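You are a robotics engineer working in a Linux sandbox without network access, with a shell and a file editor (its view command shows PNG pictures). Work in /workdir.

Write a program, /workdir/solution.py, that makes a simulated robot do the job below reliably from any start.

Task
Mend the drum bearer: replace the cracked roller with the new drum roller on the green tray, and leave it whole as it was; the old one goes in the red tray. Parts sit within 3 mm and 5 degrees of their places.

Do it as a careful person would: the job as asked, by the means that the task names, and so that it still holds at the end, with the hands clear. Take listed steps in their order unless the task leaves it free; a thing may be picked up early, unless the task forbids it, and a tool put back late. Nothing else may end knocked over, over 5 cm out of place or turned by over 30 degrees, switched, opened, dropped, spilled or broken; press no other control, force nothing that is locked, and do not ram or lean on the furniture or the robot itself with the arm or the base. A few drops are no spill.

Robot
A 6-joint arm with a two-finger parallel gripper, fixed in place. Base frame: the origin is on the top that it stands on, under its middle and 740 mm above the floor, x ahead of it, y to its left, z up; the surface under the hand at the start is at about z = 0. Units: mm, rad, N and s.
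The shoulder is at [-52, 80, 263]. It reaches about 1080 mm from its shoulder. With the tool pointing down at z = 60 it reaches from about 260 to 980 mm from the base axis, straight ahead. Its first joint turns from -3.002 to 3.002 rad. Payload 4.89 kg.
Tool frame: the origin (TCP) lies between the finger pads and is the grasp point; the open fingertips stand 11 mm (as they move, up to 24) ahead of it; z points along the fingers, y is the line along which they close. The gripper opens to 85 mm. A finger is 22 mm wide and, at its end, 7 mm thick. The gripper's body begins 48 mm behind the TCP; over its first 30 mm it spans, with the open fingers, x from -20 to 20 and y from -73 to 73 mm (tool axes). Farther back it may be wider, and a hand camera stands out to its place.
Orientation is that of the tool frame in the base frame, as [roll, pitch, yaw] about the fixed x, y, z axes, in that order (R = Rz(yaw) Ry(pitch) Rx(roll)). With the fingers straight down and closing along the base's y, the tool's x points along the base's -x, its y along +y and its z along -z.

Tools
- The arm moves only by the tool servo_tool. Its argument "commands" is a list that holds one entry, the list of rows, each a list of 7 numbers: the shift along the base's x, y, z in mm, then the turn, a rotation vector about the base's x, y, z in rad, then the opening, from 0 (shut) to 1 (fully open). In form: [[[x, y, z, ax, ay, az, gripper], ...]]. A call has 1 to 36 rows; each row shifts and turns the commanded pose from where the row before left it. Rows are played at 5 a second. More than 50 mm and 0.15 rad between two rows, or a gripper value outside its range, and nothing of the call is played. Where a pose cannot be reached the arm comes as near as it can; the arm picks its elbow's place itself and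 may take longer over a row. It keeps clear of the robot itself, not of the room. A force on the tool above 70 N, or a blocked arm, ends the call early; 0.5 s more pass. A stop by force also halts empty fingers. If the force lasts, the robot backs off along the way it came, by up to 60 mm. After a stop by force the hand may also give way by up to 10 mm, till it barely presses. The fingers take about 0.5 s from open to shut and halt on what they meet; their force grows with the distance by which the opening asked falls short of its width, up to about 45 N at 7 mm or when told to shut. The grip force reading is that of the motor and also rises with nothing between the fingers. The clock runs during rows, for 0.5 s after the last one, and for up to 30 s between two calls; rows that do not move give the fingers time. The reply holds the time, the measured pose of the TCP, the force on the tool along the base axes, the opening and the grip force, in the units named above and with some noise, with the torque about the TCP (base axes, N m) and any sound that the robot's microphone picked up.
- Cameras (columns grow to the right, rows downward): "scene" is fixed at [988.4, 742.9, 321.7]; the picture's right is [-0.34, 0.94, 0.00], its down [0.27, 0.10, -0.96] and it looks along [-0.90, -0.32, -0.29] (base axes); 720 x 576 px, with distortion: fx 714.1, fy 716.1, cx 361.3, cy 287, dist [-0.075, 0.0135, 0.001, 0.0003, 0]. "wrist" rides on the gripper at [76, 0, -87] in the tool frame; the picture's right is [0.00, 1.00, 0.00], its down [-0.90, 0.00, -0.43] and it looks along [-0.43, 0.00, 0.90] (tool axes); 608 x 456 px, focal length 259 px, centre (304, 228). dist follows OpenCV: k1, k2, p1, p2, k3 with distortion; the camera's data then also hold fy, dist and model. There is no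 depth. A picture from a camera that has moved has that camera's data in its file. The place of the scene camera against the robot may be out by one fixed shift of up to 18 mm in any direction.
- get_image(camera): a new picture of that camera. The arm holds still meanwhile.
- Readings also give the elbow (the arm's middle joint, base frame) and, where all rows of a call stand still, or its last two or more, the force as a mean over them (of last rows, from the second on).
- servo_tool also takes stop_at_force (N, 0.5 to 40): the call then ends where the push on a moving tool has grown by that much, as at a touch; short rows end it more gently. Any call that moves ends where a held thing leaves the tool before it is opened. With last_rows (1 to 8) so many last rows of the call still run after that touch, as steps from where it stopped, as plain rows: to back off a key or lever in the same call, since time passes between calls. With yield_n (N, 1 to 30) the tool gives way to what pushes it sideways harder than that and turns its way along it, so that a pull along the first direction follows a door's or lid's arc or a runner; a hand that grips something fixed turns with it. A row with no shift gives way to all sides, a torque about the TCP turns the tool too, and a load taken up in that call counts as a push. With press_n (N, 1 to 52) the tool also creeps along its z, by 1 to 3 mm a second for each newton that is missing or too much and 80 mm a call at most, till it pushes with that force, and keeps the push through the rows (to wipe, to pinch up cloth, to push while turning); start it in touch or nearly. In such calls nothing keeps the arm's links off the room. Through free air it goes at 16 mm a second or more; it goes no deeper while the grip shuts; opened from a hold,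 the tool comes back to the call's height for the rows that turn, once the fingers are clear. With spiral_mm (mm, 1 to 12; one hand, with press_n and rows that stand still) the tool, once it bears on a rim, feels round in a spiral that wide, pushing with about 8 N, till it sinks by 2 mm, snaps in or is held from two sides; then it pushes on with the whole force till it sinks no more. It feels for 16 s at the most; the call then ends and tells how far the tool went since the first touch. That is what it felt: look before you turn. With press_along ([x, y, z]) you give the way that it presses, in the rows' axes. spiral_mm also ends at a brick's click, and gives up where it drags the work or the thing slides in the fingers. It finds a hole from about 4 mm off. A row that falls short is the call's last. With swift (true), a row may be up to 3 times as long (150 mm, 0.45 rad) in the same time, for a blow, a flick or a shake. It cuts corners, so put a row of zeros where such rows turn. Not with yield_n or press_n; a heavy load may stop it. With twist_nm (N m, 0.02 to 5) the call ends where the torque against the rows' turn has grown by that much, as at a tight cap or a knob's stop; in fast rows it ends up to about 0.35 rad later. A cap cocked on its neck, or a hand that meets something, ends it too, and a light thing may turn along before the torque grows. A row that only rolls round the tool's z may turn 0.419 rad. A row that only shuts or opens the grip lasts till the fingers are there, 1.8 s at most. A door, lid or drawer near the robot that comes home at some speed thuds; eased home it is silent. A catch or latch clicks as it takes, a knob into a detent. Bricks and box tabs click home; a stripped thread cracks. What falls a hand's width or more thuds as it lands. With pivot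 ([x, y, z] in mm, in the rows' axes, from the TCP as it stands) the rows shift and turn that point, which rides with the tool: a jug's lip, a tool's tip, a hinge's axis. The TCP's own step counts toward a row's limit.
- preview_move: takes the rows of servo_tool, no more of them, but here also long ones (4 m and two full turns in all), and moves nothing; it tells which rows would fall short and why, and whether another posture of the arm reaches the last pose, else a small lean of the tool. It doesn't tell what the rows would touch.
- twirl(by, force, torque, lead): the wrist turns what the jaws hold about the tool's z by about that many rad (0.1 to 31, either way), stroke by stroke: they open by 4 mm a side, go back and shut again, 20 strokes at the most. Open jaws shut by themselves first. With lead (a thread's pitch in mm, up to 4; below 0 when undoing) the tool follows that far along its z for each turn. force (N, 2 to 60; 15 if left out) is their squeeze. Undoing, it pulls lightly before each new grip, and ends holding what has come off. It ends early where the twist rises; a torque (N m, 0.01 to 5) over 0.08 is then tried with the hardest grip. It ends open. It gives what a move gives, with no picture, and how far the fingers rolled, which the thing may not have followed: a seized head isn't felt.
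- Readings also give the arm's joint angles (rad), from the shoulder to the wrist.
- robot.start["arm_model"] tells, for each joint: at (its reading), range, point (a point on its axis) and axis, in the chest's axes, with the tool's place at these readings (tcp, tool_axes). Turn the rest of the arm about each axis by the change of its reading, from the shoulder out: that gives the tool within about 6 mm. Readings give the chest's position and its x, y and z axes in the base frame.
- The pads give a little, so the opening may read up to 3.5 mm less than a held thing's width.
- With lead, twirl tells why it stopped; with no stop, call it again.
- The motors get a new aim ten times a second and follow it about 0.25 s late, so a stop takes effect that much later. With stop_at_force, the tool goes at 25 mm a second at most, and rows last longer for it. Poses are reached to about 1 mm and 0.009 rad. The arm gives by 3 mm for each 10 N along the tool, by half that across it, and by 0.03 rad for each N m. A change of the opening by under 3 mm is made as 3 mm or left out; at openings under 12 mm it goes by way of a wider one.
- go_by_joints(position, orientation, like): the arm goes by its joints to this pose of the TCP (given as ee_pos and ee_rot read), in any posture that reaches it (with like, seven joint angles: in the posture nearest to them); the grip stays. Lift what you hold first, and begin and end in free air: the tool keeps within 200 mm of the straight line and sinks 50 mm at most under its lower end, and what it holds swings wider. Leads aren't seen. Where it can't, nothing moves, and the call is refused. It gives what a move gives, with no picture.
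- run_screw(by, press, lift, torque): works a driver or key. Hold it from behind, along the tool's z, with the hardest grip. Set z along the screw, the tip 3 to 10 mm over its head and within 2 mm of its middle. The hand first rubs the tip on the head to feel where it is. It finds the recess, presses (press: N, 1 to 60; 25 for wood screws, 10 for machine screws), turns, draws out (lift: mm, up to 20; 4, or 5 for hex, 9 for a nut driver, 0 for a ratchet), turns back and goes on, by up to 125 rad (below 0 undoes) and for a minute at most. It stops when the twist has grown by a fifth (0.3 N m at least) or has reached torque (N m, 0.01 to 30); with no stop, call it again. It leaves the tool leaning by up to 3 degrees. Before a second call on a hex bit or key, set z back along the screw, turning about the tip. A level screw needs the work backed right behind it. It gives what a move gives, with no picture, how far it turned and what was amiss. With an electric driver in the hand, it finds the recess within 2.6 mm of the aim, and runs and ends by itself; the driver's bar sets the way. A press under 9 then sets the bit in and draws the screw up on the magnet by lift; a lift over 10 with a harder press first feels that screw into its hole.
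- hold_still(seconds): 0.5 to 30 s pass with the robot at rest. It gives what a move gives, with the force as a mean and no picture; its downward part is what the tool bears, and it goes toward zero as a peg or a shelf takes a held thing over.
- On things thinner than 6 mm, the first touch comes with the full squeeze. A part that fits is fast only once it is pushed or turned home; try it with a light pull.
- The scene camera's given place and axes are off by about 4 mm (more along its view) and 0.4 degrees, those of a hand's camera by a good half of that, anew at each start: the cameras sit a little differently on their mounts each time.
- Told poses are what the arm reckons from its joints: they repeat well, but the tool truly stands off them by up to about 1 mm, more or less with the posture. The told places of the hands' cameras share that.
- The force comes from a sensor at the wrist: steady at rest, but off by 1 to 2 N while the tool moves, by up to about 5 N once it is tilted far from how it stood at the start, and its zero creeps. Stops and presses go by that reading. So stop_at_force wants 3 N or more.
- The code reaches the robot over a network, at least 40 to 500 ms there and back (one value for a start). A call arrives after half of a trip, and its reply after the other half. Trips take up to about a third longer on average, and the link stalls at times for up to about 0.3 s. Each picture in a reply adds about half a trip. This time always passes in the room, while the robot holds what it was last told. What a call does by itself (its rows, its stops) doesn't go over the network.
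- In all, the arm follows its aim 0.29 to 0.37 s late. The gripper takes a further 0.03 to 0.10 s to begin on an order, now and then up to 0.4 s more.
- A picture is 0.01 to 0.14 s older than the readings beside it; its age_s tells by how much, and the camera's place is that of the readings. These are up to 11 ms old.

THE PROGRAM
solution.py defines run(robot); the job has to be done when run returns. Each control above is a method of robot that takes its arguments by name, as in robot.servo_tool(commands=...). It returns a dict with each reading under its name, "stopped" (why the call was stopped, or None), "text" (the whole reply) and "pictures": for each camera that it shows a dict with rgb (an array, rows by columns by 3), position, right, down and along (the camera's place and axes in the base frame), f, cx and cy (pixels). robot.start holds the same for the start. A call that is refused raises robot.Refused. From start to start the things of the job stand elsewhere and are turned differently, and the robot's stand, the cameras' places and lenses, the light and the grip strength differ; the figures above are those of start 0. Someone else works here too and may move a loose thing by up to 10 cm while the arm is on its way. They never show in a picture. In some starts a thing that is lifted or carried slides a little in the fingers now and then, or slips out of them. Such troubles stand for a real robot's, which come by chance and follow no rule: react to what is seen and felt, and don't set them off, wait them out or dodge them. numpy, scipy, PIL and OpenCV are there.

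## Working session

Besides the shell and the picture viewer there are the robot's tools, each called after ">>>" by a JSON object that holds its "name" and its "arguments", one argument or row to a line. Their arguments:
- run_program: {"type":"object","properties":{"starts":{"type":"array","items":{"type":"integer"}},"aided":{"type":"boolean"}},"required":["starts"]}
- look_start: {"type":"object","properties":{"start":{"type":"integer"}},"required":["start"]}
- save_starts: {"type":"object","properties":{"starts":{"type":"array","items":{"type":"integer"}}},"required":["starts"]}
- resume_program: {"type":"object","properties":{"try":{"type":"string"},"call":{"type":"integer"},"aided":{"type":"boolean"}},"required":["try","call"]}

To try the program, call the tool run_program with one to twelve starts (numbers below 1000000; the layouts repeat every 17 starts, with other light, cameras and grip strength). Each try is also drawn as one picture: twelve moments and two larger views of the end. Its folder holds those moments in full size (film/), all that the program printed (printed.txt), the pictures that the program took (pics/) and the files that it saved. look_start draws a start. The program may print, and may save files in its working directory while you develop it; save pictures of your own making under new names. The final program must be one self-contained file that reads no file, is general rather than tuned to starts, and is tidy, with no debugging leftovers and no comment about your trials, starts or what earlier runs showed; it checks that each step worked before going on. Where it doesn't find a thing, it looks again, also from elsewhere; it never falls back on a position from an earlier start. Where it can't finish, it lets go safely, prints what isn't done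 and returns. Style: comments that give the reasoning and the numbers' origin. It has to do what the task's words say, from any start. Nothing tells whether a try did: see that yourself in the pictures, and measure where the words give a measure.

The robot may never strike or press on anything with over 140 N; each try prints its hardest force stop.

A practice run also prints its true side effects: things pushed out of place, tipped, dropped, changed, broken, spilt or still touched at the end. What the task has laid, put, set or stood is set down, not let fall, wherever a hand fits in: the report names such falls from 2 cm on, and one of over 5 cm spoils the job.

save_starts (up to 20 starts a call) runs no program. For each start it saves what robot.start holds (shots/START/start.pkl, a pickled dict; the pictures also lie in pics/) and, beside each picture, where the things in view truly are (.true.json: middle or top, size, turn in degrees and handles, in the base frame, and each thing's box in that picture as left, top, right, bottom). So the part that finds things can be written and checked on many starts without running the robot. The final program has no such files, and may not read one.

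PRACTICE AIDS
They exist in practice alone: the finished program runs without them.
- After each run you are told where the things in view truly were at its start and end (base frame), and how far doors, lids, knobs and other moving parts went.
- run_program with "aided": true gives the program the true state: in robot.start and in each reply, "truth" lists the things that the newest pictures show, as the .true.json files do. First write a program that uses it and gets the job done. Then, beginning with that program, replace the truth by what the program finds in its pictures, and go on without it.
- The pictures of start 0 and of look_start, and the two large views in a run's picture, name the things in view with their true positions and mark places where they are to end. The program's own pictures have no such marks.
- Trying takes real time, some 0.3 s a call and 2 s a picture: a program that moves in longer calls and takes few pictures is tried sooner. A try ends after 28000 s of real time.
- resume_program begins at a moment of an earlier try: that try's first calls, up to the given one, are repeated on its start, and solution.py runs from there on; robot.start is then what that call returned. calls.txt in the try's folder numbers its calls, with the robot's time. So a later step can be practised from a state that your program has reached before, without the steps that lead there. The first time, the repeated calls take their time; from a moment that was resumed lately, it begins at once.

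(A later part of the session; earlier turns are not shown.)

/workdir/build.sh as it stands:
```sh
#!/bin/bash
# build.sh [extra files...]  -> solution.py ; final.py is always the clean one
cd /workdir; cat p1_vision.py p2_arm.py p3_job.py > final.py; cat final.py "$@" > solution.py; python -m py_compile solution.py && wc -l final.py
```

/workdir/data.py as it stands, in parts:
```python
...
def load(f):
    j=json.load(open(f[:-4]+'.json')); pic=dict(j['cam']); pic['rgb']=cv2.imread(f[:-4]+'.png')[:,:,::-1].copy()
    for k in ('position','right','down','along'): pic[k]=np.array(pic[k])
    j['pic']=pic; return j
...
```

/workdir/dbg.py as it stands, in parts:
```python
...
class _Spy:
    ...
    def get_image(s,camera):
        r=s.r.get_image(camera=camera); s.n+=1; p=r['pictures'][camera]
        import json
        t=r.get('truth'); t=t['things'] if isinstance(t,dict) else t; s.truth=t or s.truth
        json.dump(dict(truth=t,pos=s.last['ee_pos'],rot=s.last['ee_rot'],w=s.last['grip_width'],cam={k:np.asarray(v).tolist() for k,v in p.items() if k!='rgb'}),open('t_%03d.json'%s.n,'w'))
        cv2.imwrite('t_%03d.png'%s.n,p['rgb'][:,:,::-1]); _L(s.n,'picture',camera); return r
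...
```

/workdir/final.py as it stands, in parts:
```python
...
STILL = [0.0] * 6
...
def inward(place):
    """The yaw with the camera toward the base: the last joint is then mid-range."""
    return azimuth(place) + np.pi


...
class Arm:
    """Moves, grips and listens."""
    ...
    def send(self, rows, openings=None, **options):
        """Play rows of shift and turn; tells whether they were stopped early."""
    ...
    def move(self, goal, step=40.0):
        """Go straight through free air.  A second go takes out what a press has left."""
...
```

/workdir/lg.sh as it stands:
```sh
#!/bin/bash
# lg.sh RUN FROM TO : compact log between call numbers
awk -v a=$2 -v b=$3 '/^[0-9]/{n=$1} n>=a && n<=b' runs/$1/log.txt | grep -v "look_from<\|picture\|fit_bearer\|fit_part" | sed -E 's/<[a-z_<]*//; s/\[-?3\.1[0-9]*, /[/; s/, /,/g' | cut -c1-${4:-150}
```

```bash
cd /workdir && ./lg.sh 018_start9 160 240 190
```

```text
    measure axle cap [270.8  143.41   9.04] tilt 87.7 under -1.2 s 0.83 0.5s
    closed_end_up None 0.0s
    closed_end_up None 0.0s
161 preview would fall short: row 1 (row 1: the arm would meet the robot's body; short by 20.0 mm and 0.209 rad; another posture of the arm reaches the 
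163 move 233.6 [224.3,145.3,100.7] [-0.264,-2.988] F [1.0,0.7,-0.6] w 85.2
    closed_end_up axle cap [270.8  143.41   9.04] tilt 87.7 under -1.2 0.0s
165 preview would fall short: row 1,2,3 (row 1: the arm would meet the robot's body; short by 18.0 mm and 0.105 rad; no clear posture reaches the last
166 preview would fall short: row 1,2,3 (row 1: the arm would meet the robot's body; short by 34.0 mm and 0.489 rad; no clear posture reaches the last
    grasp turn -0.57 lean 0.26 room 107.4 axle cap [270.8  143.41   9.04] tilt 87.7 under -1.2
168 move 235.4 [276.4,143.2,99.9] [-0.258,-3.109] F [0.0,0.5,-0.4] w 36.4
169 move 237.0 [275.3,143.4,52.3] [-0.256,-3.109] F [0.2,0.3,-0.5] w 36.4
171 ease_down 240.8 [275.3,143.8,27.5] [-0.263,-3.114] F [0.4,0.5,-0.4] w 36.4
172 set_fingers 242.2 [275.3,143.8,27.5] [-0.263,-3.114] F [0.19,0.7,-0.24] w 23.2
173 pick 243.9 [275.3,143.8,27.5] [-0.263,-3.114] F [0.17,0.72,-0.14] w 19.6
174 move 245.9 [275.0,143.7,108.6] [-0.263,-3.114] F [0.2,0.6,-1.4] w 19.6
176 move 248.1 [294.0,341.0,108.1] [-0.262,2.533] F [0.2,-0.5,-0.6] w 19.6
HARNESS drop axle cap lean 0.01
177 move 249.3 [294.1,340.8,109.0] [-0.267,2.531] F [0.3,-0.2,-1.1] w 19.6
178 _m 253.2 [302.7,335.1,101.2] [-0.984,2.54] F [0.66,1.45,-0.29] w 0.0
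179 set_fingers 255.0 [302.7,335.1,101.1] [-0.984,2.54] F [0.67,1.44,-0.3] w 85.2
180 move 256.2 [302.4,334.9,106.1] [-0.983,2.543] F [1.1,1.0,-0.4] w 85.2
181 move 257.9 [302.0,334.8,106.1] [-0.609,2.54] F [0.8,0.1,-0.1] w 85.2
182 recover 260.3 [302.0,334.8,106.1] [-0.609,2.54] F [0.8,0.44,-0.35] w 85.2
184 move 265.5 [289.9,343.2,99.4] [0.002,-1.358] F [0.3,-0.2,-0.2] w 85.2
186 move 268.1 [289.6,343.8,100.2] [0.0,-2.161] F [0.0,0.0,-0.3] w 85.2
    measure axle cap [313.62 353.02   9.58] tilt 84.0 under -1.0 s 0.92 0.7s
    closed_end_up None 0.0s
    closed_end_up None 0.0s
189 move 272.4 [268.8,376.4,99.8] [-0.003,2.768] F [0.3,0.4,-0.6] w 85.2
    closed_end_up axle cap [313.62 353.02   9.58] tilt 84.0 under -1.0 0.0s
    grasp turn 1.70 lean 0.00 room 56.3 axle cap [313.62 353.02   9.58] tilt 84.0 under -1.0
192 move 278.8 [313.5,352.9,100.0] [-0.002,-0.494] F [0.2,0.1,-0.6] w 35.6
193 move 280.4 [313.6,353.0,51.2] [-0.002,-0.494] F [0.2,0.0,0.5] w 35.6
195 ease_down 284.1 [313.3,353.2,26.3] [0.005,-0.494] F [-0.1,0.1,0.0] w 35.6
196 set_fingers 285.5 [313.3,353.2,26.3] [0.005,-0.494] F [0.14,-0.14,0.01] w 22.8
197 pick 287.3 [313.3,353.2,26.3] [0.005,-0.494] F [0.15,-0.17,0.13] w 19.6
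198 move 289.2 [313.3,353.3,107.7] [0.005,-0.494] F [0.5,-0.3,-0.3] w 19.6
200 move 291.6 [307.1,350.4,107.1] [0.007,-1.389] F [0.4,-0.3,-0.6] w 0.0 stopped in row 8: the held thing left the tool; the commanded pose is now the measured one
201 set_fingers 293.3 [307.1,350.3,107.1] [0.007,-1.389] F [0.23,-0.2,-0.39] w 85.2
202 move 294.6 [307.1,350.5,112.2] [0.007,-1.389] F [0.4,-0.4,-0.9] w 85.2
203 move 295.7 [307.0,350.5,112.2] [0.007,-1.389] F [-0.2,-0.4,-0.5] w 85.2
204 recover 298.1 [307.0,350.5,112.2] [0.007,-1.389] F [0.26,-0.16,-0.74] w 85.2
206 move 299.4 [307.2,350.8,100.0] [-0.002,-1.389] F [0.0,-0.2,0.1] w 85.2
208 move 301.9 [307.3,350.7,99.9] [0.0,-2.183] F [0.5,-0.1,0.0] w 85.2
    measure axle cap [319.3  405.33   9.93] tilt 88.5 under -0.2 s 0.95 0.7s
211 move 305.4 [319.0,405.0,99.8] [0.0,-1.34] F [0.0,-0.4,0.2] w 85.2
213 move 308.0 [318.9,404.8,99.7] [0.002,-2.134] F [0.8,-0.4,-0.4] w 85.2
    measure axle cap [319.   405.23   9.35] tilt 88.4 under -0.8 s 0.99 0.5s
    closed_end_up None 0.0s
    closed_end_up None 0.0s
216 move 311.1 [336.7,358.5,100.0] [0.0,-1.306] F [0.0,0.1,-0.1] w 85.2
    closed_end_up axle cap [319.   405.23   9.35] tilt 88.4 under -0.8 0.0s
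    grasp turn 0.92 lean 0.00 room 31.6 axle cap [319.   405.23   9.35] tilt 88.4 under -0.8
219 move 312.7 [318.7,405.6,99.8] [-0.003,-1.223] F [0.4,-0.6,0.3] w 36.4
220 move 314.2 [318.9,405.8,50.6] [0.005,-1.215] F [0.3,-0.5,0.1] w 36.4
222 ease_down 318.0 [318.9,405.4,25.5] [-0.002,-1.22] F [-0.1,-0.4,-0.1] w 36.4
223 set_fingers 319.4 [318.8,405.4,25.4] [-0.002,-1.22] F [0.16,-0.29,-0.19] w 23.2
224 pick 321.1 [318.8,405.5,25.4] [-0.002,-1.22] F [0.18,-0.31,-0.05] w 19.6
225 move 323.1 [318.9,405.3,107.1] [-0.002,-1.22] F [0.2,0.0,-0.4] w 19.6
227 move 328.4 [290.6,343.5,106.4] [-0.005,2.532] F [0.5,0.0,-0.3] w 0.0 stopped in row 23: the held thing left the tool; the commanded pose is now the measured one
228 set_fingers 330.1 [290.5,343.4,106.3] [-0.005,2.534] F [0.54,0.22,-0.24] w 84.8 heard: thud,thud
229 move 331.3 [290.3,343.1,111.5] [-0.005,2.534] F [0.4,0.2,-0.5] w 84.8
230 move 332.5 [290.3,343.0,111.4] [-0.005,2.534] F [0.2,-0.2,-0.6] w 84.8
231 recover 335.0 [290.3,343.0,111.4] [-0.005,2.534] F [0.15,-0.14,-0.54] w 84.8
233 move 340.1 [290.7,343.1,99.9] [-0.005,-1.363] F [0.0,-0.1,-0.3] w 84.8
235 move 342.7 [290.3,344.0,100.0] [0.005,-2.162] F [0.1,-0.5,-0.4] w 84.8
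    measure None 0.2s
238 move 345.5 [290.7,343.0,99.5] [0.002,-2.96] F [0.1,0.0,-0.7] w 84.8
240 move 348.1 [290.7,343.4,100.5] [-0.002,2.522] F [0.2,-0.4,-0.8] w 84.8
```

```bash
cd /workdir && grep -n "grasp turn" runs/017_start0/log.txt runs/018_start{1,2,9}/log.txt | grep -v "tilt 0.0" | cut -c1-200; grep -h "left the tool" runs/01[5-8]_*/log.txt | cut -c1-200; grep -l "left the tool" runs/0*/log.txt; ls runs
```

```text
runs/017_start0/log.txt:25:    grasp turn 0.00 lean 0.00 room 61.0 axle cap [138.73 464.32  61.34] tilt 0.3 under 54.9
runs/017_start0/log.txt:54:    grasp turn 0.00 lean 0.00 room 55.1 thrust collar [138.94 463.54  50.15] tilt 1.7 under 44.7
runs/017_start0/log.txt:83:    grasp turn 0.00 lean 0.00 room 43.7 cracked roller [138.72 463.63  34.  ] tilt 0.3 under 22.8
runs/017_start0/log.txt:113:    grasp turn 0.00 lean 0.00 room 32.6 new roller [-85.57 268.07  15.99] tilt 0.6 under 4.7
runs/017_start0/log.txt:139:    grasp turn 0.00 lean -0.30 room 16.3 new roller [161.2  344.18  11.5 ] tilt 180.0 under 0.5
runs/017_start0/log.txt:163:    grasp turn 1.26 lean 0.00 room 14.7 new roller [162.98 338.71  29.16] tilt 90.0 under 0.2
runs/017_start0/log.txt:186:    grasp turn 0.00 lean 0.00 room 19.1 new roller [168.74 339.48  11.01] tilt 0.5 under -0.2
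runs/017_start0/log.txt:218:    grasp turn 0.00 lean -0.30 room 24.2 thrust collar [269.44 415.84   5.78] tilt 180.0 under 0.8
runs/017_start0/log.txt:241:    grasp turn 1.45 lean 0.00 room 21.6 thrust collar [269.38 413.52  14.1 ] tilt 90.9 under 0.0
runs/017_start0/log.txt:262:    grasp turn 0.00 lean 0.00 room 29.2 thrust collar [270.72 415.27   5.77] tilt 4.2 under -0.2
runs/017_start0/log.txt:294:    grasp turn 0.00 lean -0.30 room 24.1 axle cap [208.66 392.06   5.78] tilt 180.0 under -0.6
runs/017_start0/log.txt:321:    grasp turn -1.75 lean 0.00 room 27.5 axle cap [206.48 389.71   9.76] tilt 92.4 under -0.5
runs/017_start0/log.txt:345:    grasp turn 0.00 lean -0.30 room 32.4 axle cap [215.65 386.88   8.55] tilt 178.0 under 1.8
runs/017_start0/log.txt:372:    grasp turn -1.76 lean 0.00 room 26.5 axle cap [211.34 389.23   8.69] tilt 84.2 under -1.9
runs/017_start0/log.txt:397:    grasp turn 0.00 lean 0.00 room 18.7 axle cap [210.98 389.03   5.52] tilt 0.7 under -0.9
runs/018_start1/log.txt:25:    grasp turn 0.00 lean 0.00 room 68.4 axle cap [ 319.08 -414.44   61.31] tilt 0.8 under 54.8
runs/018_start1/log.txt:55:    grasp turn 0.00 lean 0.00 room 64.2 thrust collar [ 318.04 -414.25   50.82] tilt 1.4 under 45.5
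runs/018_start1/log.txt:78:    grasp turn 0.00 lean 0.00 room 18.7 thrust collar [ 209.7  -331.12    6.08] tilt 2.2 under 0.6
runs/018_start1/log.txt:105:    grasp turn 0.00 lean 0.00 room 44.0 cracked roller [ 318.22 -414.56   34.29] tilt 0.5 under 23.0
runs/018_start1/log.txt:134:    grasp turn 0.00 lean 0.00 room 11.1 cracked roller [ 269.56 -557.62   15.36] tilt 0.5 under 4.1
runs/018_start1/log.txt:158:    grasp turn 0.00 lean 0.00 room 55.4 cracked roller [ 274.9  -644.42   14.98] tilt 0.6 under 3.7
runs/018_start1/log.txt:201:    grasp turn 0.00 lean 0.26 room 43.8 new roller [254.83 -90.17  16.28] tilt 0.5 under 5.0
runs/018_start1/log.txt:243:    grasp turn -0.68 lean 0.26 room 6.6 new roller [ 289.65 -241.4    23.09] tilt 26.0 under 0.5
runs/018_start1/log.txt:267:    grasp turn 0.00 lean 0.00 room 13.4 new roller [ 145.16 -402.68   11.75] tilt 0.4 under 0.6
runs/018_start1/log.txt:296:    grasp turn 0.00 lean 0.00 room 18.6 thrust collar [ 210.03 -332.56    6.15] tilt 2.3 under 0.6
runs/018_start1/log.txt:318:    grasp turn 0.00 lean 0.00 room 18.6 thrust collar [ 210.02 -332.5     5.99] tilt 2.4 under 0.4
runs/018_start1/log.txt:347:    grasp turn 0.00 lean 0.00 room 24.5 axle cap [ 213.65 -396.45    5.98] tilt 0.8 under -0.5
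runs/018_start2/log.txt:25:    grasp turn 0.00 lean 0.00 room 56.9 axle cap [ 521.23 -308.88   61.63] tilt 1.5 under 55.0
runs/018_start2/log.txt:54:    grasp turn 0.00 lean 0.00 room 48.9 thrust collar [ 521.1  -308.83   50.35] tilt 0.8 under 45.1
runs/018_start2/log.txt:76:    grasp turn 0.00 lean 0.00 room 49.0 thrust collar [ 521.23 -308.79   50.31] tilt 1.5 under 45.0
runs/018_start2/log.txt:103:    grasp turn 0.00 lean 0.00 room 16.3 thrust collar [ 449.46 -271.39    5.82] tilt 0.7 under 0.6
runs/018_start2/log.txt:130:    grasp turn 0.00 lean 0.00 room 25.6 thrust collar [ 417.3  -256.12    5.94] tilt 2.0 under 0.5
runs/018_start2/log.txt:149:    grasp turn 0.40 lean 0.00 room 18.6 thrust collar [ 392.3  -305.92    6.2 ] tilt 1.6 under 0.8
runs/018_start2/log.txt:176:    grasp turn 0.00 lean 0.00 room 27.0 cracked roller [ 521.09 -308.93   34.33] tilt 0.4 under 23.1
runs/018_start2/log.txt:204:    grasp turn 0.00 lean 0.00 room 13.1 cracked roller [ 686.7  -184.34   15.11] tilt 0.1 under 4.0
runs/018_start2/log.txt:231:    grasp turn 0.00 lean 0.00 room 35.7 new roller [ 258.91 -239.23   15.53] tilt 0.1 under 4.5
runs/018_start2/log.txt:261:    grasp turn 0.00 lean 0.00 room 21.6 thrust collar [ 507.18 -468.53    6.02] tilt 1.9 under 0.6
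runs/018_start2/log.txt:280:    grasp turn 0.00 lean 0.00 room 20.7 thrust collar [ 508.56 -468.55    4.99] tilt 1.8 under -0.5
runs/018_start2/log.txt:311:    grasp turn 0.00 lean 0.00 room 23.2 axle cap [ 554.78 -420.56    6.84] tilt 2.4 under 0.1
runs/018_start9/log.txt:25:    grasp turn 0.00 lean 0.00 room 58.3 axle cap [183.09 373.37  60.97] tilt 0.9 under 54.5
runs/018_start9/log.txt:59:    grasp turn -1.76 lean 0.61 room 4.0 axle cap [244.61 322.32   9.39] tilt 90.2 under -0.6
runs/018_start9/log.txt:85:    grasp turn -1.64 lean 0.00 room 26.5 axle cap [283.09 340.15   8.68] tilt 83.0 under -2.0
runs/018_start9/log.txt:113:    grasp turn 0.00 lean 0.00 room 23.2 axle cap [242.72 264.45   5.49] tilt 1.6 under -1.1
runs/018_start9/log.txt:153:    grasp turn -0.55 lean 0.26 room 107.6 axle cap [271.13 142.9    8.12] tilt 88.4 under -2.1
runs/018_start9/log.txt:181:    grasp turn -0.57 lean 0.26 room 107.4 axle cap [270.8  143.41   9.04] tilt 87.7 under -1.2
runs/018_start9/log.txt:208:    grasp turn 1.70 lean 0.00 room 56.3 axle cap [313.62 353.02   9.58] tilt 84.0 under -1.0
runs/018_start9/log.txt:237:    grasp turn 0.92 lean 0.00 room 31.6 axle cap [319.   405.23   9.35] tilt 88.4 under -0.8
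36 move<lay<bring 50.6 [212.4, -423.7, 49.5] [3.14, 0.007, 1.908] F [-0.2, -0.2, 0.5] w 0.0 stopped in row 4: the held thing left the tool; the commanded pose is now the measured one
167 move<pick<bring 218.6 [195.7, -359.6, 105.5] [3.138, 0.003, 1.931] F [-0.3, -0.7, 0.1] w 0.0 stopped in row 5: the held thing left the tool; the commanded pose is now the measured one
237 move<lay<put_aside 394.2 [329.8, -154.0, 104.4] [-3.14, -1.099, 1.274] F [2.4, -1.2, -1.6] w 0.0 stopped in row 13: the held thing left the tool; the commanded pose is now the measured one
200 move<_m<put_aside 291.6 [307.1, 350.4, 107.1] [3.136, 0.007, -1.389] F [0.4, -0.3, -0.6] w 0.0 stopped in row 8: the held thing left the tool; the commanded pose is now the measured one
227 move<_m<put_aside 328.4 [290.6, 343.5, 106.4] [3.14, -0.005, 2.532] F [0.5, 0.0, -0.3] w 0.0 stopped in row 23: the held thing left the tool; the commanded pose is now the measured one
runs/006_start14/log.txt
runs/013_start14/log.txt
runs/016_start13/log.txt
runs/017_start6/log.txt
runs/018_start9/log.txt
002_start0
003_start0
004_start0
004_start1
004_start14
005_start2
006_start0
006_start1
006_start14
006_start3
006_start6
007_start3
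008_start3
009_start3
010_start3
011_start0
012_start0
013_start10
013_start11
013_start12
013_start14
013_start2
013_start3
013_start4
013_start5
013_start6
013_start7
013_start8
013_start9
014_start3
015_start3
016_start0
016_start1
016_start13
016_start14
016_start16
016_start6
017_start0
017_start6
018_start1
018_start16
018_start2
018_start9
```

```bash
cd /workdir && tail -22 runs/017_start6/log.txt | cut -c1-230; cat inj1.py
```

```text
    measure new roller [410.69 -29.69  34.28] tilt 0.4 under 23.1 s 1.00 0.2s
HARNESS thrust collar
223 move<look_from<close_views 369.7 [507.5, -4.9, 99.6] [3.136, 0.0, -2.351] F [0.4, 0.7, -0.3] w 84.8
224 picture wrist
225 move<look_from<close_views 372.8 [507.2, -3.7, 100.6] [-3.136, -0.002, 3.131] F [0.2, 0.5, 0.1] w 84.8
226 picture wrist
    measure thrust collar [507.36  -4.39   5.69] tilt 1.9 under 0.2 s 1.00 0.2s
    grasp turn -0.40 lean -0.30 room 12.6 thrust collar [507.36  -4.39   5.69] tilt 180.0 under 0.7
228 move<pick<_m 376.1 [502.2, -2.5, 100.0] [3.14, 0.305, 2.735] F [0.4, -0.2, 0.4] w 44.0
229 move<pick<_m 377.8 [502.4, -2.5, 47.4] [-3.141, 0.3, 2.729] F [-0.4, -0.4, 0.6] w 44.0
230 picture wrist
    fit_part thrust collar [507.38  -4.18   5.71] tilt 180.0 under 0.7 d [0.02 0.21 0.02] s 1.00 0.0s
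231 ease_down<pick<_m 381.5 [502.1, -1.9, 28.7] [-3.141, 0.3, 2.729] F [0.5, -0.2, 0.6] w 44.0
232 set_fingers<pick<_m 383.0 [503.1, -1.5, 28.8] [-3.142, 0.3, 2.738] F [0.34, -0.44, 0.36] w 30.8
233 pick<_m<run 384.9 [503.1, -1.5, 28.9] [-3.142, 0.3, 2.738] F [0.23, -0.51, 0.41] w 27.6
234 move<lift<pick 386.9 [502.1, -1.1, 107.9] [-3.142, 0.3, 2.738] F [-0.4, 0.0, -0.2] w 27.6
236 move<put_aside<_m 390.9 [337.2, -127.1, 107.5] [3.137, 0.3, 1.269] F [-0.3, -0.2, 0.2] w 27.6
237 move<lay<put_aside 394.2 [329.8, -154.0, 104.4] [-3.14, -1.099, 1.274] F [2.4, -1.2, -1.6] w 0.0 stopped in row 13: the held thing left the tool; the commanded pose is now the measured one
238 set_fingers<release<recover 396.2 [329.7, -154.0, 104.3] [-3.138, -1.099, 1.274] F [2.59, -1.16, -1.48] w 85.2
239 move<release<recover 397.5 [329.7, -153.9, 109.5] [-3.14, -1.098, 1.274] F [2.9, -1.6, -1.2] w 85.2
240 move<recover<run 399.6 [330.2, -153.9, 109.2] [3.136, -0.612, 1.274] F [1.6, -0.4, -1.2] w 85.2
241 recover<run<run 402.2 [330.2, -154.2, 109.4] [3.135, -0.613, 1.276] F [1.64, -0.35, -1.36] w 85.2

# ======================= harness: put each part on its side / head before it is fitted
_mp=Job.mount_part
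def _m(s,part,laid=False):
    if not laid:
        _L('HARNESS',part.name)
        if part is NEW_ROLLER: s.park(part)
        b=s.locate(part); s.pick(Cylinder(part,b.centre,-UP)); s.put_aside()
        if part is CAP:
            b=s.locate(part); s.pick(b.flipped()); s.put_aside()
        _L('HARNESS END')
    return _mp(s,part,laid)
Job.mount_part=_m
```

```bash
cd /workdir && sed -n '190,232p' runs/018_start9/calls.txt | cut -c1-160; grep -n "" runs/017_start0/calls.txt | sed -n '285,310p' | cut -c1-140; ./lg.sh 017_start0 280 310
```

```text
190 272.5 s get_image
191 272.6 s preview_move
192 278.8 s servo_tool
193 280.4 s servo_tool
194 280.5 s get_image
195 284.1 s servo_tool
196 285.5 s servo_tool
197 287.3 s servo_tool
198 289.2 s servo_tool
199 289.3 s preview_move
200 291.6 s servo_tool
201 293.3 s servo_tool
202 294.6 s servo_tool
203 295.7 s servo_tool
204 298.1 s servo_tool
205 298.2 s preview_move
206 299.4 s servo_tool
207 299.4 s get_image
208 301.9 s servo_tool
209 302.0 s get_image
210 302.9 s preview_move
211 305.4 s servo_tool
212 305.5 s get_image
213 308.0 s servo_tool
214 308.1 s get_image
215 308.7 s preview_move
216 311.1 s servo_tool
217 311.2 s get_image
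218 311.3 s preview_move
219 312.7 s servo_tool
220 314.2 s servo_tool
221 314.3 s get_image
222 318.0 s servo_tool
223 319.4 s servo_tool
224 321.1 s servo_tool
225 323.1 s servo_tool
226 323.2 s preview_move
227 328.4 s servo_tool
228 330.1 s servo_tool
229 331.3 s servo_tool
230 332.5 s servo_tool
231 335.0 s servo_tool
232 335.1 s preview_move
285:285 455.5 s servo_tool
286:286 458.8 s servo_tool
287:287 460.3 s servo_tool
288:288 466.2 s servo_tool
289:289 467.5 s servo_tool
290:290 469.2 s servo_tool
291:291 472.5 s servo_tool
292:292 472.6 s preview_move
293:293 477.9 s servo_tool
294:294 478.0 s get_image
295:295 480.4 s servo_tool
296:296 480.4 s get_image
297:297 481.4 s preview_move
298:298 484.5 s servo_tool
299:299 484.6 s get_image
300:300 484.8 s preview_move
301:301 490.9 s servo_tool
302:302 492.4 s servo_tool
303:303 492.5 s get_image
304:304 495.9 s servo_tool
305:305 497.0 s servo_tool
306:306 498.3 s servo_tool
307:307 500.0 s servo_tool
308:308 501.9 s servo_tool
309:309 502.0 s preview_move
310:310 503.1 s servo_tool
280 ease_down 446.3 [207.0,386.9,27.0] [0.299,-1.932] F [-0.7,1.4,0.4] w 36.4
281 set_fingers 447.6 [206.9,386.9,26.9] [0.299,-1.941] F [-0.67,0.84,0.8] w 23.1
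282 pick 449.3 [206.9,386.8,27.0] [0.299,-1.941] F [-0.53,0.83,0.96] w 20.0
283 move 451.2 [206.8,386.7,107.4] [0.299,-1.941] F [-0.8,0.4,-0.4] w 20.0
285 move 455.5 [205.2,395.0,107.6] [0.299,2.539] F [-0.9,0.3,0.2] w 20.0
286 move 458.8 [226.6,380.7,100.6] [-1.1,2.522] F [-1.4,0.2,-1.9] w 20.0
287 move 460.3 [224.3,380.2,44.5] [-1.098,2.536] F [-0.6,0.1,-1.9] w 20.0
288 shift 466.2 [224.9,380.5,20.7] [-1.098,2.536] F [-1.7,-0.4,-1.1] w 20.0 stopped in row 27:
289 set_fingers 467.5 [224.9,380.5,20.7] [-1.098,2.536] F [-1.49,-0.33,-1.42] w 35.6
290 move 469.2 [224.8,379.9,99.9] [-1.098,2.536] F [-1.9,0.3,-2.1] w 35.6
291 move 472.5 [204.4,396.0,107.1] [0.298,2.532] F [-0.4,0.8,0.1] w 35.6
    measure axle cap [206.48 389.71   9.76] tilt 87.6 under -0.5 s 0.91 1.0s
    closed_end_up None 0.0s
    closed_end_up None 0.0s
    closed_end_up axle cap [206.48 389.71   9.76] tilt 87.6 under -0.5 0.0s
    grasp turn -1.75 lean 0.00 room 27.5 axle cap [206.48 389.71   9.76] tilt 92.4 under -0.5
301 move 490.9 [204.9,390.3,98.4] [-0.002,2.601] F [-1.1,-0.1,-0.3] w 36.0
302 move 492.4 [206.6,389.8,50.3] [-0.002,2.602] F [-0.5,0.5,-0.6] w 36.0
304 ease_down 495.9 [206.5,389.9,26.2] [-0.002,2.602] F [-0.5,0.3,-0.1] w 36.0
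305 ease_down 497.0 [206.7,388.7,26.4] [-0.002,2.602] F [-0.2,0.1,0.1] w 36.0
306 set_fingers 498.3 [206.7,388.8,26.4] [-0.002,2.602] F [-0.24,0.28,-0.11] w 22.8
307 pick 500.0 [206.7,388.8,26.4] [-0.002,2.602] F [-0.29,0.24,-0.02] w 19.6
308 move 501.9 [206.4,388.6,106.9] [-0.002,2.602] F [-0.1,1.1,-0.7] w 19.6
310 move 503.1 [210.6,392.0,107.0] [-0.002,2.539] F [-1.1,0.2,-0.7] w 19.6
```

```bash
cd /workdir && cat > exp1.py <<'EOF'

def run(robot):
    np.set_printoptions(precision=2,suppress=True,linewidth=200)
    arm=Arm(robot); arm.opening=0.0
    def rel():
        r=robot.get_image(camera='wrist'); t=r['truth']; t=t['things'] if isinstance(t,dict) else t
        R=Rotation.from_euler('xyz',arm.reply['ee_rot'])
        for x in t:
            if 'cap' in x['name'] and 'twin' not in x['name']:
                c=np.array(x.get('middle',x.get('top')))
                if np.linalg.norm(c-arm.reply['ee_pos'])<60: print('  ',arm.reply['time_s'],x['name'],R.inv().apply(c-arm.reply['ee_pos']),x.get('size'),x.get('turn'),arm.reply['grip_width'],arm.reply['stopped'])
    p=arm.pose; rel()
    for i in range(3):
        arm.send([STILL]*10); rel()
    for i in range(8):
        arm.move(p._replace(yaw=p.yaw+(-1.5 if i%2==0 else 0))); rel()
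        if arm.reply['grip_width']<5: print('gone',arm.reply['stopped']); break
EOF
./build.sh exp1.py; python - <<'EOF'
import json
print(json.load(open('/workdir/runs/013_start9/'+sorted(f for f in __import__('os').listdir('/workdir/runs/013_start9') if f.startswith('t_') and f.endswith('.json'))[3]))['truth'][:12])
EOF
```

```text
1347 final.py
[{'name': 'drum bearer', 'centre': [130.0, 388.0, 32.0], 'size': [220.0, 90.0, 64.0], 'yaw': -15.0, 'tilt': 0, 'foot_top_z': [0.0, 64.0]}, {'name': 'drum roller', 'centre': [77.0, 402.0, 34.0], 'size': [58.0, 58.0, 22.0], 'yaw': -15.0, 'tilt': 0, 'foot_top_z': [23.0, 45.0]}, {'name': 'thrust collar', 'centre': [77.0, 402.0, 50.0], 'size': [28.0, 28.0, 10.0], 'yaw': -15.0, 'tilt': 0, 'foot_top_z': [45.0, 55.0]}, {'name': 'drum roller', 'centre': [-92.0, 271.0, 15.0], 'size': [58.0, 58.0, 22.0], 'yaw': 60.0, 'tilt': 0, 'foot_top_z': [4.0, 26.0]}, {'name': 'thrust collar', 'centre': [183.0, 373.0, 50.0], 'size': [28.0, 28.0, 10.0], 'yaw': -15.0, 'tilt': 0, 'foot_top_z': [45.0, 55.0]}, {'name': 'axle cap', 'centre': [77.0, 402.0, 62.0], 'size': [20.0, 20.0, 14.0], 'yaw': -15.0, 'tilt': 0, 'foot_top_z': [55.0, 69.0]}, {'name': 'axle cap', 'centre': [183.0, 373.0, 62.0], 'size': [20.0, 20.0, 14.0], 'yaw': -15.0, 'tilt': 0, 'foot_top_z': [55.0, 69.0]}, {'name': 'cracked roller', 'centre': [183.0, 373.0, 34.0], 'size': [58.0, 58.0, 22.0], 'yaw': -15.0, 'tilt': 0, 'foot_top_z': [23.0, 45.0]}, {'name': 'bearer scrap', 'top': [279.0, 654.0, 4.0], 'size': [254.0, 214.0], 'yaw': 56.0}, {'name': 'red tray', 'centre': [279.0, 654.0, 10.0], 'size': [260.0, 220.0, 20.0], 'yaw': 56.0, 'tilt': 0, 'foot_top_z': [0.0, 20.0]}, {'name': 'green tray', 'centre': [-130.0, 247.0, 7.0], 'size': [260.0, 220.0, 14.0], 'yaw': 60.0, 'tilt': 0, 'foot_top_z':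 [0.0, 14.0]}, {'name': 'bearer leaflet', 'centre': [-77.0, 664.0, 133.0], 'size': [420.0, 193.0, 265.0], 'yaw': 46.0, 'tilt': 0, 'foot_top_z': [0.0, 265.0]}]
```

```bash
cd /workdir && sed -i "s/c=np.array(x.get('middle',x.get('top')))/c=np.array(x['centre'])/; s/x.get('size'),x.get('turn')/x.get('tilt')/" exp1.py && ./build.sh exp1.py
```

```text
1347 final.py
```

>>> {"name": "resume_program", "arguments": {
  "try": "017_start0",
  "call": 308,
  "aided": true
}}

```text
start 0: the program crashed; ended at 520 s after 16 calls; force stops 0; side effects: bearer cap is still touched; picture: runs/019_start0/film.png
truly, at the start (base frame, mm): drum bearer middle [97.0, 428.0, 32.0], turned 41.0 degrees; drum roller middle [56.0, 392.0, 34.0], turned 41.0 degrees; thrust collar middle [56.0, 392.0, 50.0], turned 41.0 degrees; drum roller middle [-86.0, 268.0, 15.0], turned 53.0 degrees; thrust collar middle [139.0, 464.0, 50.0], turned 41.0 degrees; axle cap middle [56.0, 392.0, 62.0], turned 41.0 degrees; axle cap middle [139.0, 464.0, 62.0], turned 41.0 degrees; cracked roller middle [139.0, 464.0, 34.0], turned 41.0 degrees; bearer scrap top [291.0, 692.0, 4.0], turned 30.0 degrees; red tray middle [291.0, 692.0, 10.0], turned 30.0 degrees; bearer leaflet middle [-165.0, 583.0, 133.0], turned 41.0 degrees
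truly, at the end (base frame, mm): drum bearer middle [97.0, 428.0, 32.0], turned 41.0 degrees; drum roller middle [56.0, 391.0, 34.0], turned 41.0 degrees; thrust collar middle [56.0, 391.0, 50.0], turned 41.0 degrees; drum roller middle [139.0, 464.0, 34.0], turned 93.0 degrees; thrust collar middle [139.0, 464.0, 50.0], turned 118.0 degrees; axle cap middle [56.0, 391.0, 62.0], turned 41.0 degrees; axle cap middle [210.0, 386.0, 91.0], turned 148.0 degrees; cracked roller middle [233.0, 660.0, 15.0], turned 37.0 degrees; bearer scrap top [291.0, 692.0, 4.0], turned 30.0 degrees; red tray middle [291.0, 692.0, 10.0], turned 30.0 degrees; green tray middle [-126.0, 248.0, 7.0], turned 53.0 degrees; bearer leaflet middle [-165.0, 583.0, 133.0], turned 41.0 degrees
   501.9 axle cap [ 0.55  0.03 16.2 ] 88 19.6 None
   504.7 axle cap [-0.27  0.38 16.2 ] 88 19.6 None
   507.6 axle cap [-0.27  0.38 16.2 ] 88 19.6 None
   510.4 axle cap [-0.27  0.38 16.2 ] 88 19.6 None
   514.0 axle cap [ 0.46  0.34 16.8 ] 88 19.6 None
   516.1 axle cap [-0.26 -0.3  16.1 ] 88 19.6 None
Traceback (most recent call last):
  File "solution.py", line 1363, in run
    arm.move(p._replace(yaw=p.yaw+(-1.5 if i%2==0 else 0))); rel()
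    ~~~~~~~~^^^^^^^^^^^^^^^^^^^^^^^^^^^^^^^^^^^^^^^^^^^^^^^
  File "solution.py", line 689, in move
    raise Mishap("the arm fell short of its goal")
<run_path>.Mishap: the arm fell short of its goal
```

```bash
cd /workdir && ls runs | tail -3 && sed -i "s/p.yaw+(-1.5 if i%2==0 else 0)/p.yaw+(-1.5*np.sign(p.yaw-inward(p.position)) if i%2==0 else 0)/" exp1.py && ./build.sh exp1.py
```

```text
018_start2
018_start9
019_start0
1347 final.py
```

>>> {"name": "resume_program", "arguments": {
  "try": "018_start9",
  "call": 225,
  "aided": true
}}

```text
start 9: the program crashed; ended at 339 s after 10 calls; force stops 0; side effects: none; picture: runs/020_start9/film.png
truly, at the start (base frame, mm): drum bearer middle [130.0, 388.0, 32.0], turned -15.0 degrees; drum roller middle [77.0, 402.0, 34.0], turned -15.0 degrees; thrust collar middle [77.0, 402.0, 50.0], turned -15.0 degrees; drum roller middle [-92.0, 271.0, 15.0], turned 60.0 degrees; thrust collar middle [183.0, 373.0, 50.0], turned -15.0 degrees; axle cap middle [77.0, 402.0, 62.0], turned -15.0 degrees; axle cap middle [183.0, 373.0, 62.0], turned -15.0 degrees; cracked roller middle [183.0, 373.0, 34.0], turned -15.0 degrees; bearer scrap top [279.0, 654.0, 4.0], turned 56.0 degrees; bearer leaflet middle [-77.0, 664.0, 133.0], turned 46.0 degrees; red tray middle [279.0, 654.0, 10.0], turned 56.0 degrees
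truly, at the end (base frame, mm): drum bearer middle [130.0, 387.0, 32.0], turned -16.0 degrees; drum roller middle [77.0, 402.0, 34.0], turned -16.0 degrees; thrust collar middle [77.0, 402.0, 50.0], turned -16.0 degrees; drum roller middle [-92.0, 271.0, 15.0], turned 60.0 degrees; thrust collar middle [183.0, 372.0, 50.0], turned -16.0 degrees; axle cap middle [77.0, 402.0, 62.0], turned -16.0 degrees; axle cap middle [212.0, 462.0, 13.0], turned -114.0 degrees; cracked roller middle [183.0, 372.0, 34.0], turned -16.0 degrees; bearer scrap top [279.0, 654.0, 4.0], turned 56.0 degrees; red tray middle [279.0, 654.0, 10.0], turned 56.0 degrees
   323.1 axle cap [ 1.26  0.27 15.9 ] 88 19.6 None
   326.0 axle cap [ 1.22  0.36 15.9 ] 88 19.6 None
   328.9 axle cap [ 1.22  0.36 15.9 ] 88 19.6 None
   331.8 axle cap [ 1.22  0.36 15.9 ] 88 19.6 None
   335.5 axle cap [ 0.82  0.11 15.5 ] 88 19.6 None
Traceback (most recent call last):
  File "solution.py", line 1363, in run
    arm.move(p._replace(yaw=p.yaw+(-1.5*np.sign(p.yaw-inward(p.position)) if i%2==0 else 0))); rel()
    ~~~~~~~~^^^^^^^^^^^^^^^^^^^^^^^^^^^^^^^^^^^^^^^^^^^^^^^^^^^^^^^^^^^^^^^^^^^^^^^^^^^^^^^^^
  File "solution.py", line 686, in move
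    raise Mishap("the arm was stopped on its way")
<run_path>.Mishap: the arm was stopped on its way
```

```bash
cd /workdir && cat > exp1.py <<'EOF'

def run(robot):
    np.set_printoptions(precision=2,suppress=True,linewidth=200)
    arm=Arm(robot); arm.opening=0.0
    def rel():
        r=robot.get_image(camera='wrist'); t=r['truth']; t=t['things'] if isinstance(t,dict) else t
        R=Rotation.from_euler('xyz',arm.reply['ee_rot'])
        for x in t:
            if 'cap' in x['name']:
                c=np.array(x['centre'])
                if np.linalg.norm(c-arm.reply['ee_pos'])<45: print('  ',arm.reply['time_s'],R.inv().apply(c-arm.reply['ee_pos']),x.get('tilt'),arm.reply['grip_width'],arm.reply['gripper_force'],arm.reply['stopped'])
    p=arm.pose; rel()
    for i in range(16):
        try: arm.move(p._replace(position=p.position+(i%2==0)*np.array([30,-40,0]),yaw=p.yaw+(-2.5*np.sign(p.yaw-inward(p.position)) if i%2==0 else 0)))
        except Mishap as m: print(i,m,arm.reply['text'][:600]); break
        if i%4==3: rel()
EOF
./build.sh exp1.py
```

```text
1347 final.py
```

>>> {"name": "resume_program", "arguments": {
  "try": "017_start0",
  "call": 308,
  "aided": true
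}}

```text
start 0: the program ran to its end; ended at 584 s after 21 calls; force stops 0; side effects: bearer cap is still touched; picture: runs/021_start0/film.png
truly, at the start (base frame, mm): drum bearer middle [97.0, 428.0, 32.0], turned 41.0 degrees; drum roller middle [56.0, 392.0, 34.0], turned 41.0 degrees; thrust collar middle [56.0, 392.0, 50.0], turned 41.0 degrees; drum roller middle [-86.0, 268.0, 15.0], turned 53.0 degrees; thrust collar middle [139.0, 464.0, 50.0], turned 41.0 degrees; axle cap middle [56.0, 392.0, 62.0], turned 41.0 degrees; axle cap middle [139.0, 464.0, 62.0], turned 41.0 degrees; cracked roller middle [139.0, 464.0, 34.0], turned 41.0 degrees; bearer scrap top [291.0, 692.0, 4.0], turned 30.0 degrees; red tray middle [291.0, 692.0, 10.0], turned 30.0 degrees; bearer leaflet middle [-165.0, 583.0, 133.0], turned 41.0 degrees
truly, at the end (base frame, mm): drum bearer middle [97.0, 428.0, 32.0], turned 41.0 degrees; drum roller middle [56.0, 391.0, 34.0], turned 41.0 degrees; thrust collar middle [56.0, 391.0, 50.0], turned 41.0 degrees; drum roller middle [139.0, 464.0, 34.0], turned 93.0 degrees; thrust collar middle [139.0, 464.0, 50.0], turned 118.0 degrees; axle cap middle [56.0, 391.0, 62.0], turned 41.0 degrees; axle cap middle [207.0, 390.0, 91.0], turned -117.0 degrees; cracked roller middle [233.0, 660.0, 15.0], turned 37.0 degrees; bearer scrap top [291.0, 692.0, 4.0], turned 30.0 degrees; red tray middle [291.0, 692.0, 10.0], turned 30.0 degrees; green tray middle [-126.0, 248.0, 7.0], turned 53.0 degrees; bearer leaflet middle [-165.0, 583.0, 133.0], turned 41.0 degrees
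   501.9 [ 0.55  0.03 16.2 ] 88 19.6 44.8 None
   522.5 [ 0.65  0.42 16.5 ] 88 19.6 44.5 None
   543.0 [ 0.17  0.4  16.7 ] 88 19.6 44.6 None
   563.6 [-0.48  0.06 16.5 ] 88 19.6 44.4 None
   584.1 [ 0.18  0.76 16.7 ] 88 19.6 45.5 None
```

```bash
cd /workdir; sed -n 262,292p p3_job.py; sed -n 1,290p p1_vision.py
```

```text
                continue
            body = self.sight(part, views, [place, Cylinder.seated(part, self.axle).centre])
            if body is None:
                return None
            if gap(body.centre, place) < 40:
                return self.way_up(body, views) if part is CAP else body
        return None

    def way_up(self, cap, views):
        """Only the cap's two ends differ.  On its side it has to be looked at end on."""
        def all_views():
            yield from views
            for turn in sorted((turn_for(cap.centre, cap.slope + side) for side in (0, np.pi)), key=abs):
                # From 50 mm beyond its end the camera sees that end at 0.6 rad.
                yield from self.close_views(cap.centre[:2] + 50 * heading(inward(cap.centre) + turn), [turn])

        return next(filter(None, (closed_end_up(view.behind(self.others(CAP)), cap) for view in all_views())), cap)

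    def locate(self, part):
        """Measure a part; if it isn't where it was, look from other sides, then from above."""
        def nearby():
            return self.look_closely(part, (0.8, 0.0)) or self.look_closely(part, (-0.8, -1.6))

        if body := nearby():
            return body
        print(f"The {part.name} is not where it was; searching.")
        near = self.last_seen[part]
        return self.search(part.name, lambda views: self.sight(part, views) and nearby(),
                           lambda view: sorted(view.sightings(part, part.height / 2), key=lambda p: gap(p, near)), near)

    # ---- where there is room
"""Replace the cracked roller of the drum bearer with the new one.

Each axle carries, from below, a roller, a thrust collar and a snap-on cap.
The program takes cap and collar off the cracked roller's axle and parks them
on the table, lays the cracked roller in the red tray, and builds the axle up
again with the new roller.

All four parts are plain cylinders of known size, so they are measured by
fitting their outlines to the edges in the hand camera's pictures.  Every move
of a part runs in one loop: look where it is, stop if that is its place,
otherwise fetch it and look again.  That loop also deals with a part that was
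shifted by someone else or has slipped from the fingers.

Units are mm, rad and N in the robot's base frame; the table is at z = 0.
"""
import copy
import re
from collections import namedtuple

import cv2
import numpy as np
from scipy import ndimage
from scipy.spatial.transform import Rotation

# ---------------------------------------------------------------- the things

# Sizes as measured on the parts.  `seat` is the height of the underside when
# the part sits on its axle, `disc` the radius of a roller's light face inside
# the tyre, `colour` the key by which View finds the part.  The cap's height is
# that of its wall; the shallow dome on top hardly shows in its outline.
Part = namedtuple("Part", "name radius height seat disc colour")
CAP = Part("axle cap", 10.0, 12.7, 55.0, None, "yellow")
COLLAR = Part("thrust collar", 14.0, 10.0, 45.0, None, "blue")
OLD_ROLLER = Part("cracked roller", 29.0, 22.0, 23.0, 22.1, "brown")
NEW_ROLLER = Part("new roller", 29.0, 22.0, 23.0, 22.1, "black")

AXLE_SPACING = 110.0
AXLE_TOP, CAP_TOP = 64.0, 69.0
PLATE_LENGTH, PLATE_WIDTH, PLATE_TOP = 220.0, 90.0, 12.0
TRAY_FLOOR, TRAY_RIM = 4.0, 20.0
UP = np.array([0.0, 0.0, 1.0])
UPRIGHT = 0.14      # a part that lies flat measures up to 0.08 rad of tilt


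def unit(vector):
    return vector / np.linalg.norm(vector, axis=-1, keepdims=True)


def heading(angle):
    return np.stack([np.cos(angle), np.sin(angle)], axis=-1)


def gap(a, b):
    """Distance between two places, seen from above."""
    return float(np.hypot(a[0] - b[0], a[1] - b[1]))


# ------------------------------------------------------------------ pictures

COLOURS = ("yellow", "blue", "red", "green")


class View:
    """One picture with its camera, in colours that make the table (1, 1, 1)."""

    def __init__(self, picture, covers=()):
        self.covers = list(covers)          # what stands between the camera and the scene
        self.told_origin = np.array(picture["position"], float)
        self.told_axes = np.array([picture[k] for k in ("right", "down", "along")], float)
        self.origin, self.axes = self.told_origin, self.told_axes
        self.focal = np.array([picture["f"], picture.get("fy", picture["f"])], float)
        self.middle = np.array([picture["cx"], picture["cy"]], float)
        # Only k1 matters: the other terms shift the picture's corner by 2 px.
        self.bend = float(picture["dist"][0]) if "dist" in picture else 0.0

        # A blur of 0.8 px calms the grain.  Most of the nearly grey pixels
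        # that are neither black nor burnt out show the table; dividing by
        # them removes the camera's colour cast and exposure.
        rgb = cv2.GaussianBlur(np.asarray(picture["rgb"], np.float32), (0, 0), 0.8)
        some = rgb[::4, ::4].reshape(-1, 3)
        level = some.mean(axis=1)
        grey = (level > 60) & (level < 245) & (np.ptp(some, axis=1) < 0.3 * level)
        rgb /= np.median(some[grey], axis=0) if grey.sum() > 200 else 170.0
        self.planes = r, g, b = cv2.split(rgb)
        # A colour's share is its lead over the other channels divided by the
        # brightness, so shade hardly changes it.  The 0.15 keeps the grain in
        # black from counting as colour.
        total = r + g + b + 0.15
        self.layers = {"yellow": (np.minimum(r, g) - b) / total, "blue": (b - np.maximum(r, g)) / total,
                       "red": (r - np.maximum(g, b)) / total, "green": (g - np.maximum(r, b)) / total,
                       "light": rgb.max(axis=2), "dark": -rgb.max(axis=2)}

    def mounted(self, error):
        """This view with the camera shifted and turned by `error` (own axes)."""
        view = copy.copy(self)
        view.origin = self.told_origin + error[:3] @ self.told_axes
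        view.axes = Rotation.from_rotvec(error[3:]).as_matrix() @ self.told_axes
        return view

    def behind(self, bodies):
        """This view with more things known to be in the way."""
        view = copy.copy(self)
        view.covers = self.covers + bodies
        return view

    def project(self, points):
        seen = (points - self.origin) @ self.axes.T
        flat = seen[..., :2] / np.maximum(seen[..., 2:], 1.0)
        if self.bend:
            flat = flat * (1 + self.bend * np.minimum((flat ** 2).sum(-1, keepdims=True), 1.0))
        return flat * self.focal + self.middle

    def ray(self, pixel):
        flat = (np.asarray(pixel) - self.middle) / self.focal
        return unit(np.append(flat / (1 + self.bend * (flat @ flat)), 1.0) @ self.axes)

    def on_level(self, pixel, z):
        """Where the pixel's ray meets the height z; None if it never does."""
        ray = self.ray(pixel)
        if ray[2] > -0.05:
            return None
        return self.origin + ray * (z - self.origin[2]) / ray[2]

    def shows(self, pixels, margin=2):
        rows, columns = self.planes[0].shape
        return np.all((pixels >= margin) & (pixels < [columns - 1 - margin, rows - 1 - margin]), axis=-1)

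    @staticmethod
    def sample(image, pixels):
        return ndimage.map_coordinates(np.asarray(image, np.float32), [pixels[..., 1], pixels[..., 0]],
                                       order=1, mode="nearest")

    def mask(self, colour):
        """The pixels of one colour.

        Cap, collar and trays have shares of 0.15 to 0.35 of their colours, the
        cracked roller 0.04 to 0.12 of yellow; the new tyre is grey and a third
        as light as the table.
        """
        share = {name: self.layers[name] for name in COLOURS}
        if colour == "brown":
            return (share["yellow"] > 0.022) & (share["red"] > 0) & (share["red"] < 0.17)
        if colour == "black":
            return (self.layers["light"] < 0.55) & (np.max(list(share.values()), axis=0) < 0.05)
        if colour == "yellow":
            return (share["yellow"] > 0.125) & (share["red"] < 0.12) & (share["green"] < 0.03)
        return share[colour] > 0.1

    def patches(self, colour):
        """Convex outlines of the connected patches of a colour, largest first."""
        mask = cv2.morphologyEx(self.mask(colour).astype(np.uint8), cv2.MORPH_OPEN, np.ones((2, 2), np.uint8))
        contours, _ = cv2.findContours(mask, cv2.RETR_EXTERNAL, cv2.CHAIN_APPROX_SIMPLE)
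        hulls = [cv2.convexHull(contour) for contour in contours]
        return sorted((h for h in hulls if cv2.contourArea(h) > 12), key=cv2.contourArea, reverse=True)

    def sightings(self, part, z):
        """Places at height z where a patch has the part's colour and about its size."""
        places = []
        for hull in self.patches(part.colour):
            moments = cv2.moments(hull)
            place = self.on_level(np.array([moments["m10"], moments["m01"]]) / moments["m00"], z)
            if place is not None:
                # From any side the cylinder covers about as much as a ball of its radius.
                sight = place - self.origin
                slant = unit(sight) @ self.axes[2]
                radius = np.sqrt(moments["m00"] / np.pi * slant ** 3) * np.linalg.norm(sight) / self.focal[0]
                if 0.55 < radius / part.radius < 1.6:
                    places.append(place)
        return places


# ------------------------------------------------------- fitting to the edges

# An edge of a body as a camera sees it: points and tangents in the body's own
# frame, and the layer that is higher on its inner side (None: either way).
Edge = namedtuple("Edge", "points tangents layer")


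class Cylinder:
    """A part at a pose.  The axis points to the end that belongs on top."""

    def __init__(self, part, centre, axis=UP):
        self.part, self.centre, self.axis = part, np.array(centre, float), unit(np.array(axis, float))
        # The shortest turn from upright to the axis; it varies smoothly as the
        # fit tilts the axis.  Upside down it is undefined, but the outline is the same.
        x, y, z = self.axis if self.axis[2] > -0.7 else -self.axis
        self.frame = np.array([[1 - x * x / (1 + z), -x * y / (1 + z), -x],
                               [-x * y / (1 + z), 1 - y * y / (1 + z), -y], [x, y, z]])

    @classmethod
    def seated(cls, part, axle, lift=0.0):
        return cls(part, [axle[0], axle[1], part.seat + part.height / 2 + lift])

    @property
    def tilt(self):
        return float(np.arccos(np.clip(self.axis[2], -1, 1)))

    @property
    def slope(self):
        """The compass direction in which the axis is tilted."""
        return float(np.arctan2(self.axis[1], self.axis[0]))

    @property
    def underside(self):
        """Height of the lowest point."""
        return self.centre[2] - self.part.height / 2 * abs(self.axis[2]) - self.part.radius * np.sin(self.tilt)

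    def flipped(self):
        return Cylinder(self.part, self.centre, -self.axis)

    def place(self, points):
        return self.centre + points @ self.frame

    def edges(self, view):
        # Blur makes a round outline look about 0.2 mm smaller than it is.
        radius, half = self.part.radius - 0.2, self.part.height / 2
        eye = self.frame @ (view.origin - self.centre)
        turn = np.linspace(0, 2 * np.pi, 48, endpoint=False)
        out = np.column_stack([heading(turn), 0 * turn])
        along = np.cross(UP, out)
        side_seen = out @ eye > radius
        points, tangents, discs = [], [], []
        for end in (1, -1):
            # A rim is on the outline where just one of its two faces is seen.
            end_seen = end * eye[2] > half
            points.append((out * radius + end * half * UP)[side_seen != end_seen])
            tangents.append(along[side_seen != end_seen])
            if self.part.disc and end * eye[2] - half > 0.3 * np.linalg.norm(eye):
                discs.append(Edge(out * self.part.disc + end * half * UP, along, "light"))
        if np.hypot(*eye[:2]) > radius + 0.3 * abs(eye[2]):
            # Seen from aslant, two straight flanks join the rims.
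            for sign in (1, -1):
                flank = np.arctan2(eye[1], eye[0]) + sign * np.arccos(radius / np.hypot(*eye[:2]))
                points.append([[*heading(flank) * radius, z] for z in np.linspace(-0.6, 0.6, 4) * half])
                tangents.append([UP] * 4)
        layer = "dark" if self.part.disc else self.part.colour
        return [Edge(np.vstack(points), np.vstack(tangents), layer)] + discs

    def hides(self, eye, points):
        """Which of the points lie behind this body, with 1.5 mm to spare."""
        start = (points - self.centre) @ self.frame.T
        way = self.frame @ (eye - self.centre) - start
        hidden = np.zeros(len(points), bool)
        for z in np.linspace(-0.5, 0.5, 5) * self.part.height:
            share = (z - start[:, 2]) / np.where(abs(way[:, 2]) > 1e-6, way[:, 2], 1e-6)
            crossing = start[:, :2] + share[:, None] * way[:, :2]
            # It must be 2 mm in front, so as not to hide what stands on it.
            hidden |= (share * np.linalg.norm(way, axis=1) > 2) & (np.hypot(*crossing.T) < self.part.radius + 1.5)
        return hidden


class Plate:
    """The top face of the bearer's plate, given by its two axles."""

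    def __init__(self, axle, other_axle, lift=0.0):
        self.centre = np.append((axle + other_axle) / 2, PLATE_TOP + lift)
        x, y = unit(axle - other_axle)
        self.frame = np.array([[x, y, 0], [-y, x, 0], UP])

    def place(self, points):
        return self.centre + points @ self.frame

    def edges(self, view):
        long = [[x * PLATE_LENGTH, y * PLATE_WIDTH, 0] for y in (-0.5, 0.5) for x in np.linspace(-0.47, 0.47, 24)]
        short = [[x * PLATE_LENGTH, y * PLATE_WIDTH, 0] for x in (-0.5, 0.5) for y in np.linspace(-0.42, 0.42, 8)]
        tangents = [[1, 0, 0]] * len(long) + [[0, 1, 0]] * len(short)
        # Bright steel mirrors the room, so it may be lighter or darker than the table.
        return [Edge(np.array(long + short), np.array(tangents, float), None)]

    def distance(self, places):
        """How far places lie outside the plate, seen from above."""
        local = (np.asarray(places)[..., :2] - self.centre[:2]) @ self.frame[:2, :2].T
        return np.linalg.norm(np.maximum(abs(local) - [PLATE_LENGTH / 2, PLATE_WIDTH / 2], 0), axis=-1)


Match = namedtuple("Match", "points normals targets sought")


def match(view, body, covers, reach):
    """Search the picture across the body's visible edges, `reach` px either way."""
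    steps = np.arange(-reach - 1.5, reach + 1.6, 0.5)
    middle = view.project(body.centre)
    points, normals, targets, sought = [], [], [], 0
    for edge in body.edges(view):
        world = body.place(edge.points)
        pixels = view.project(world)
        seen = view.shows(pixels)
        for cover in covers + view.covers:
            seen &= ~cover.hides(view.origin, world)
        along = unit(view.project(body.place(edge.points + 0.1 * edge.tangents)) - pixels + 1e-9)[seen]
```

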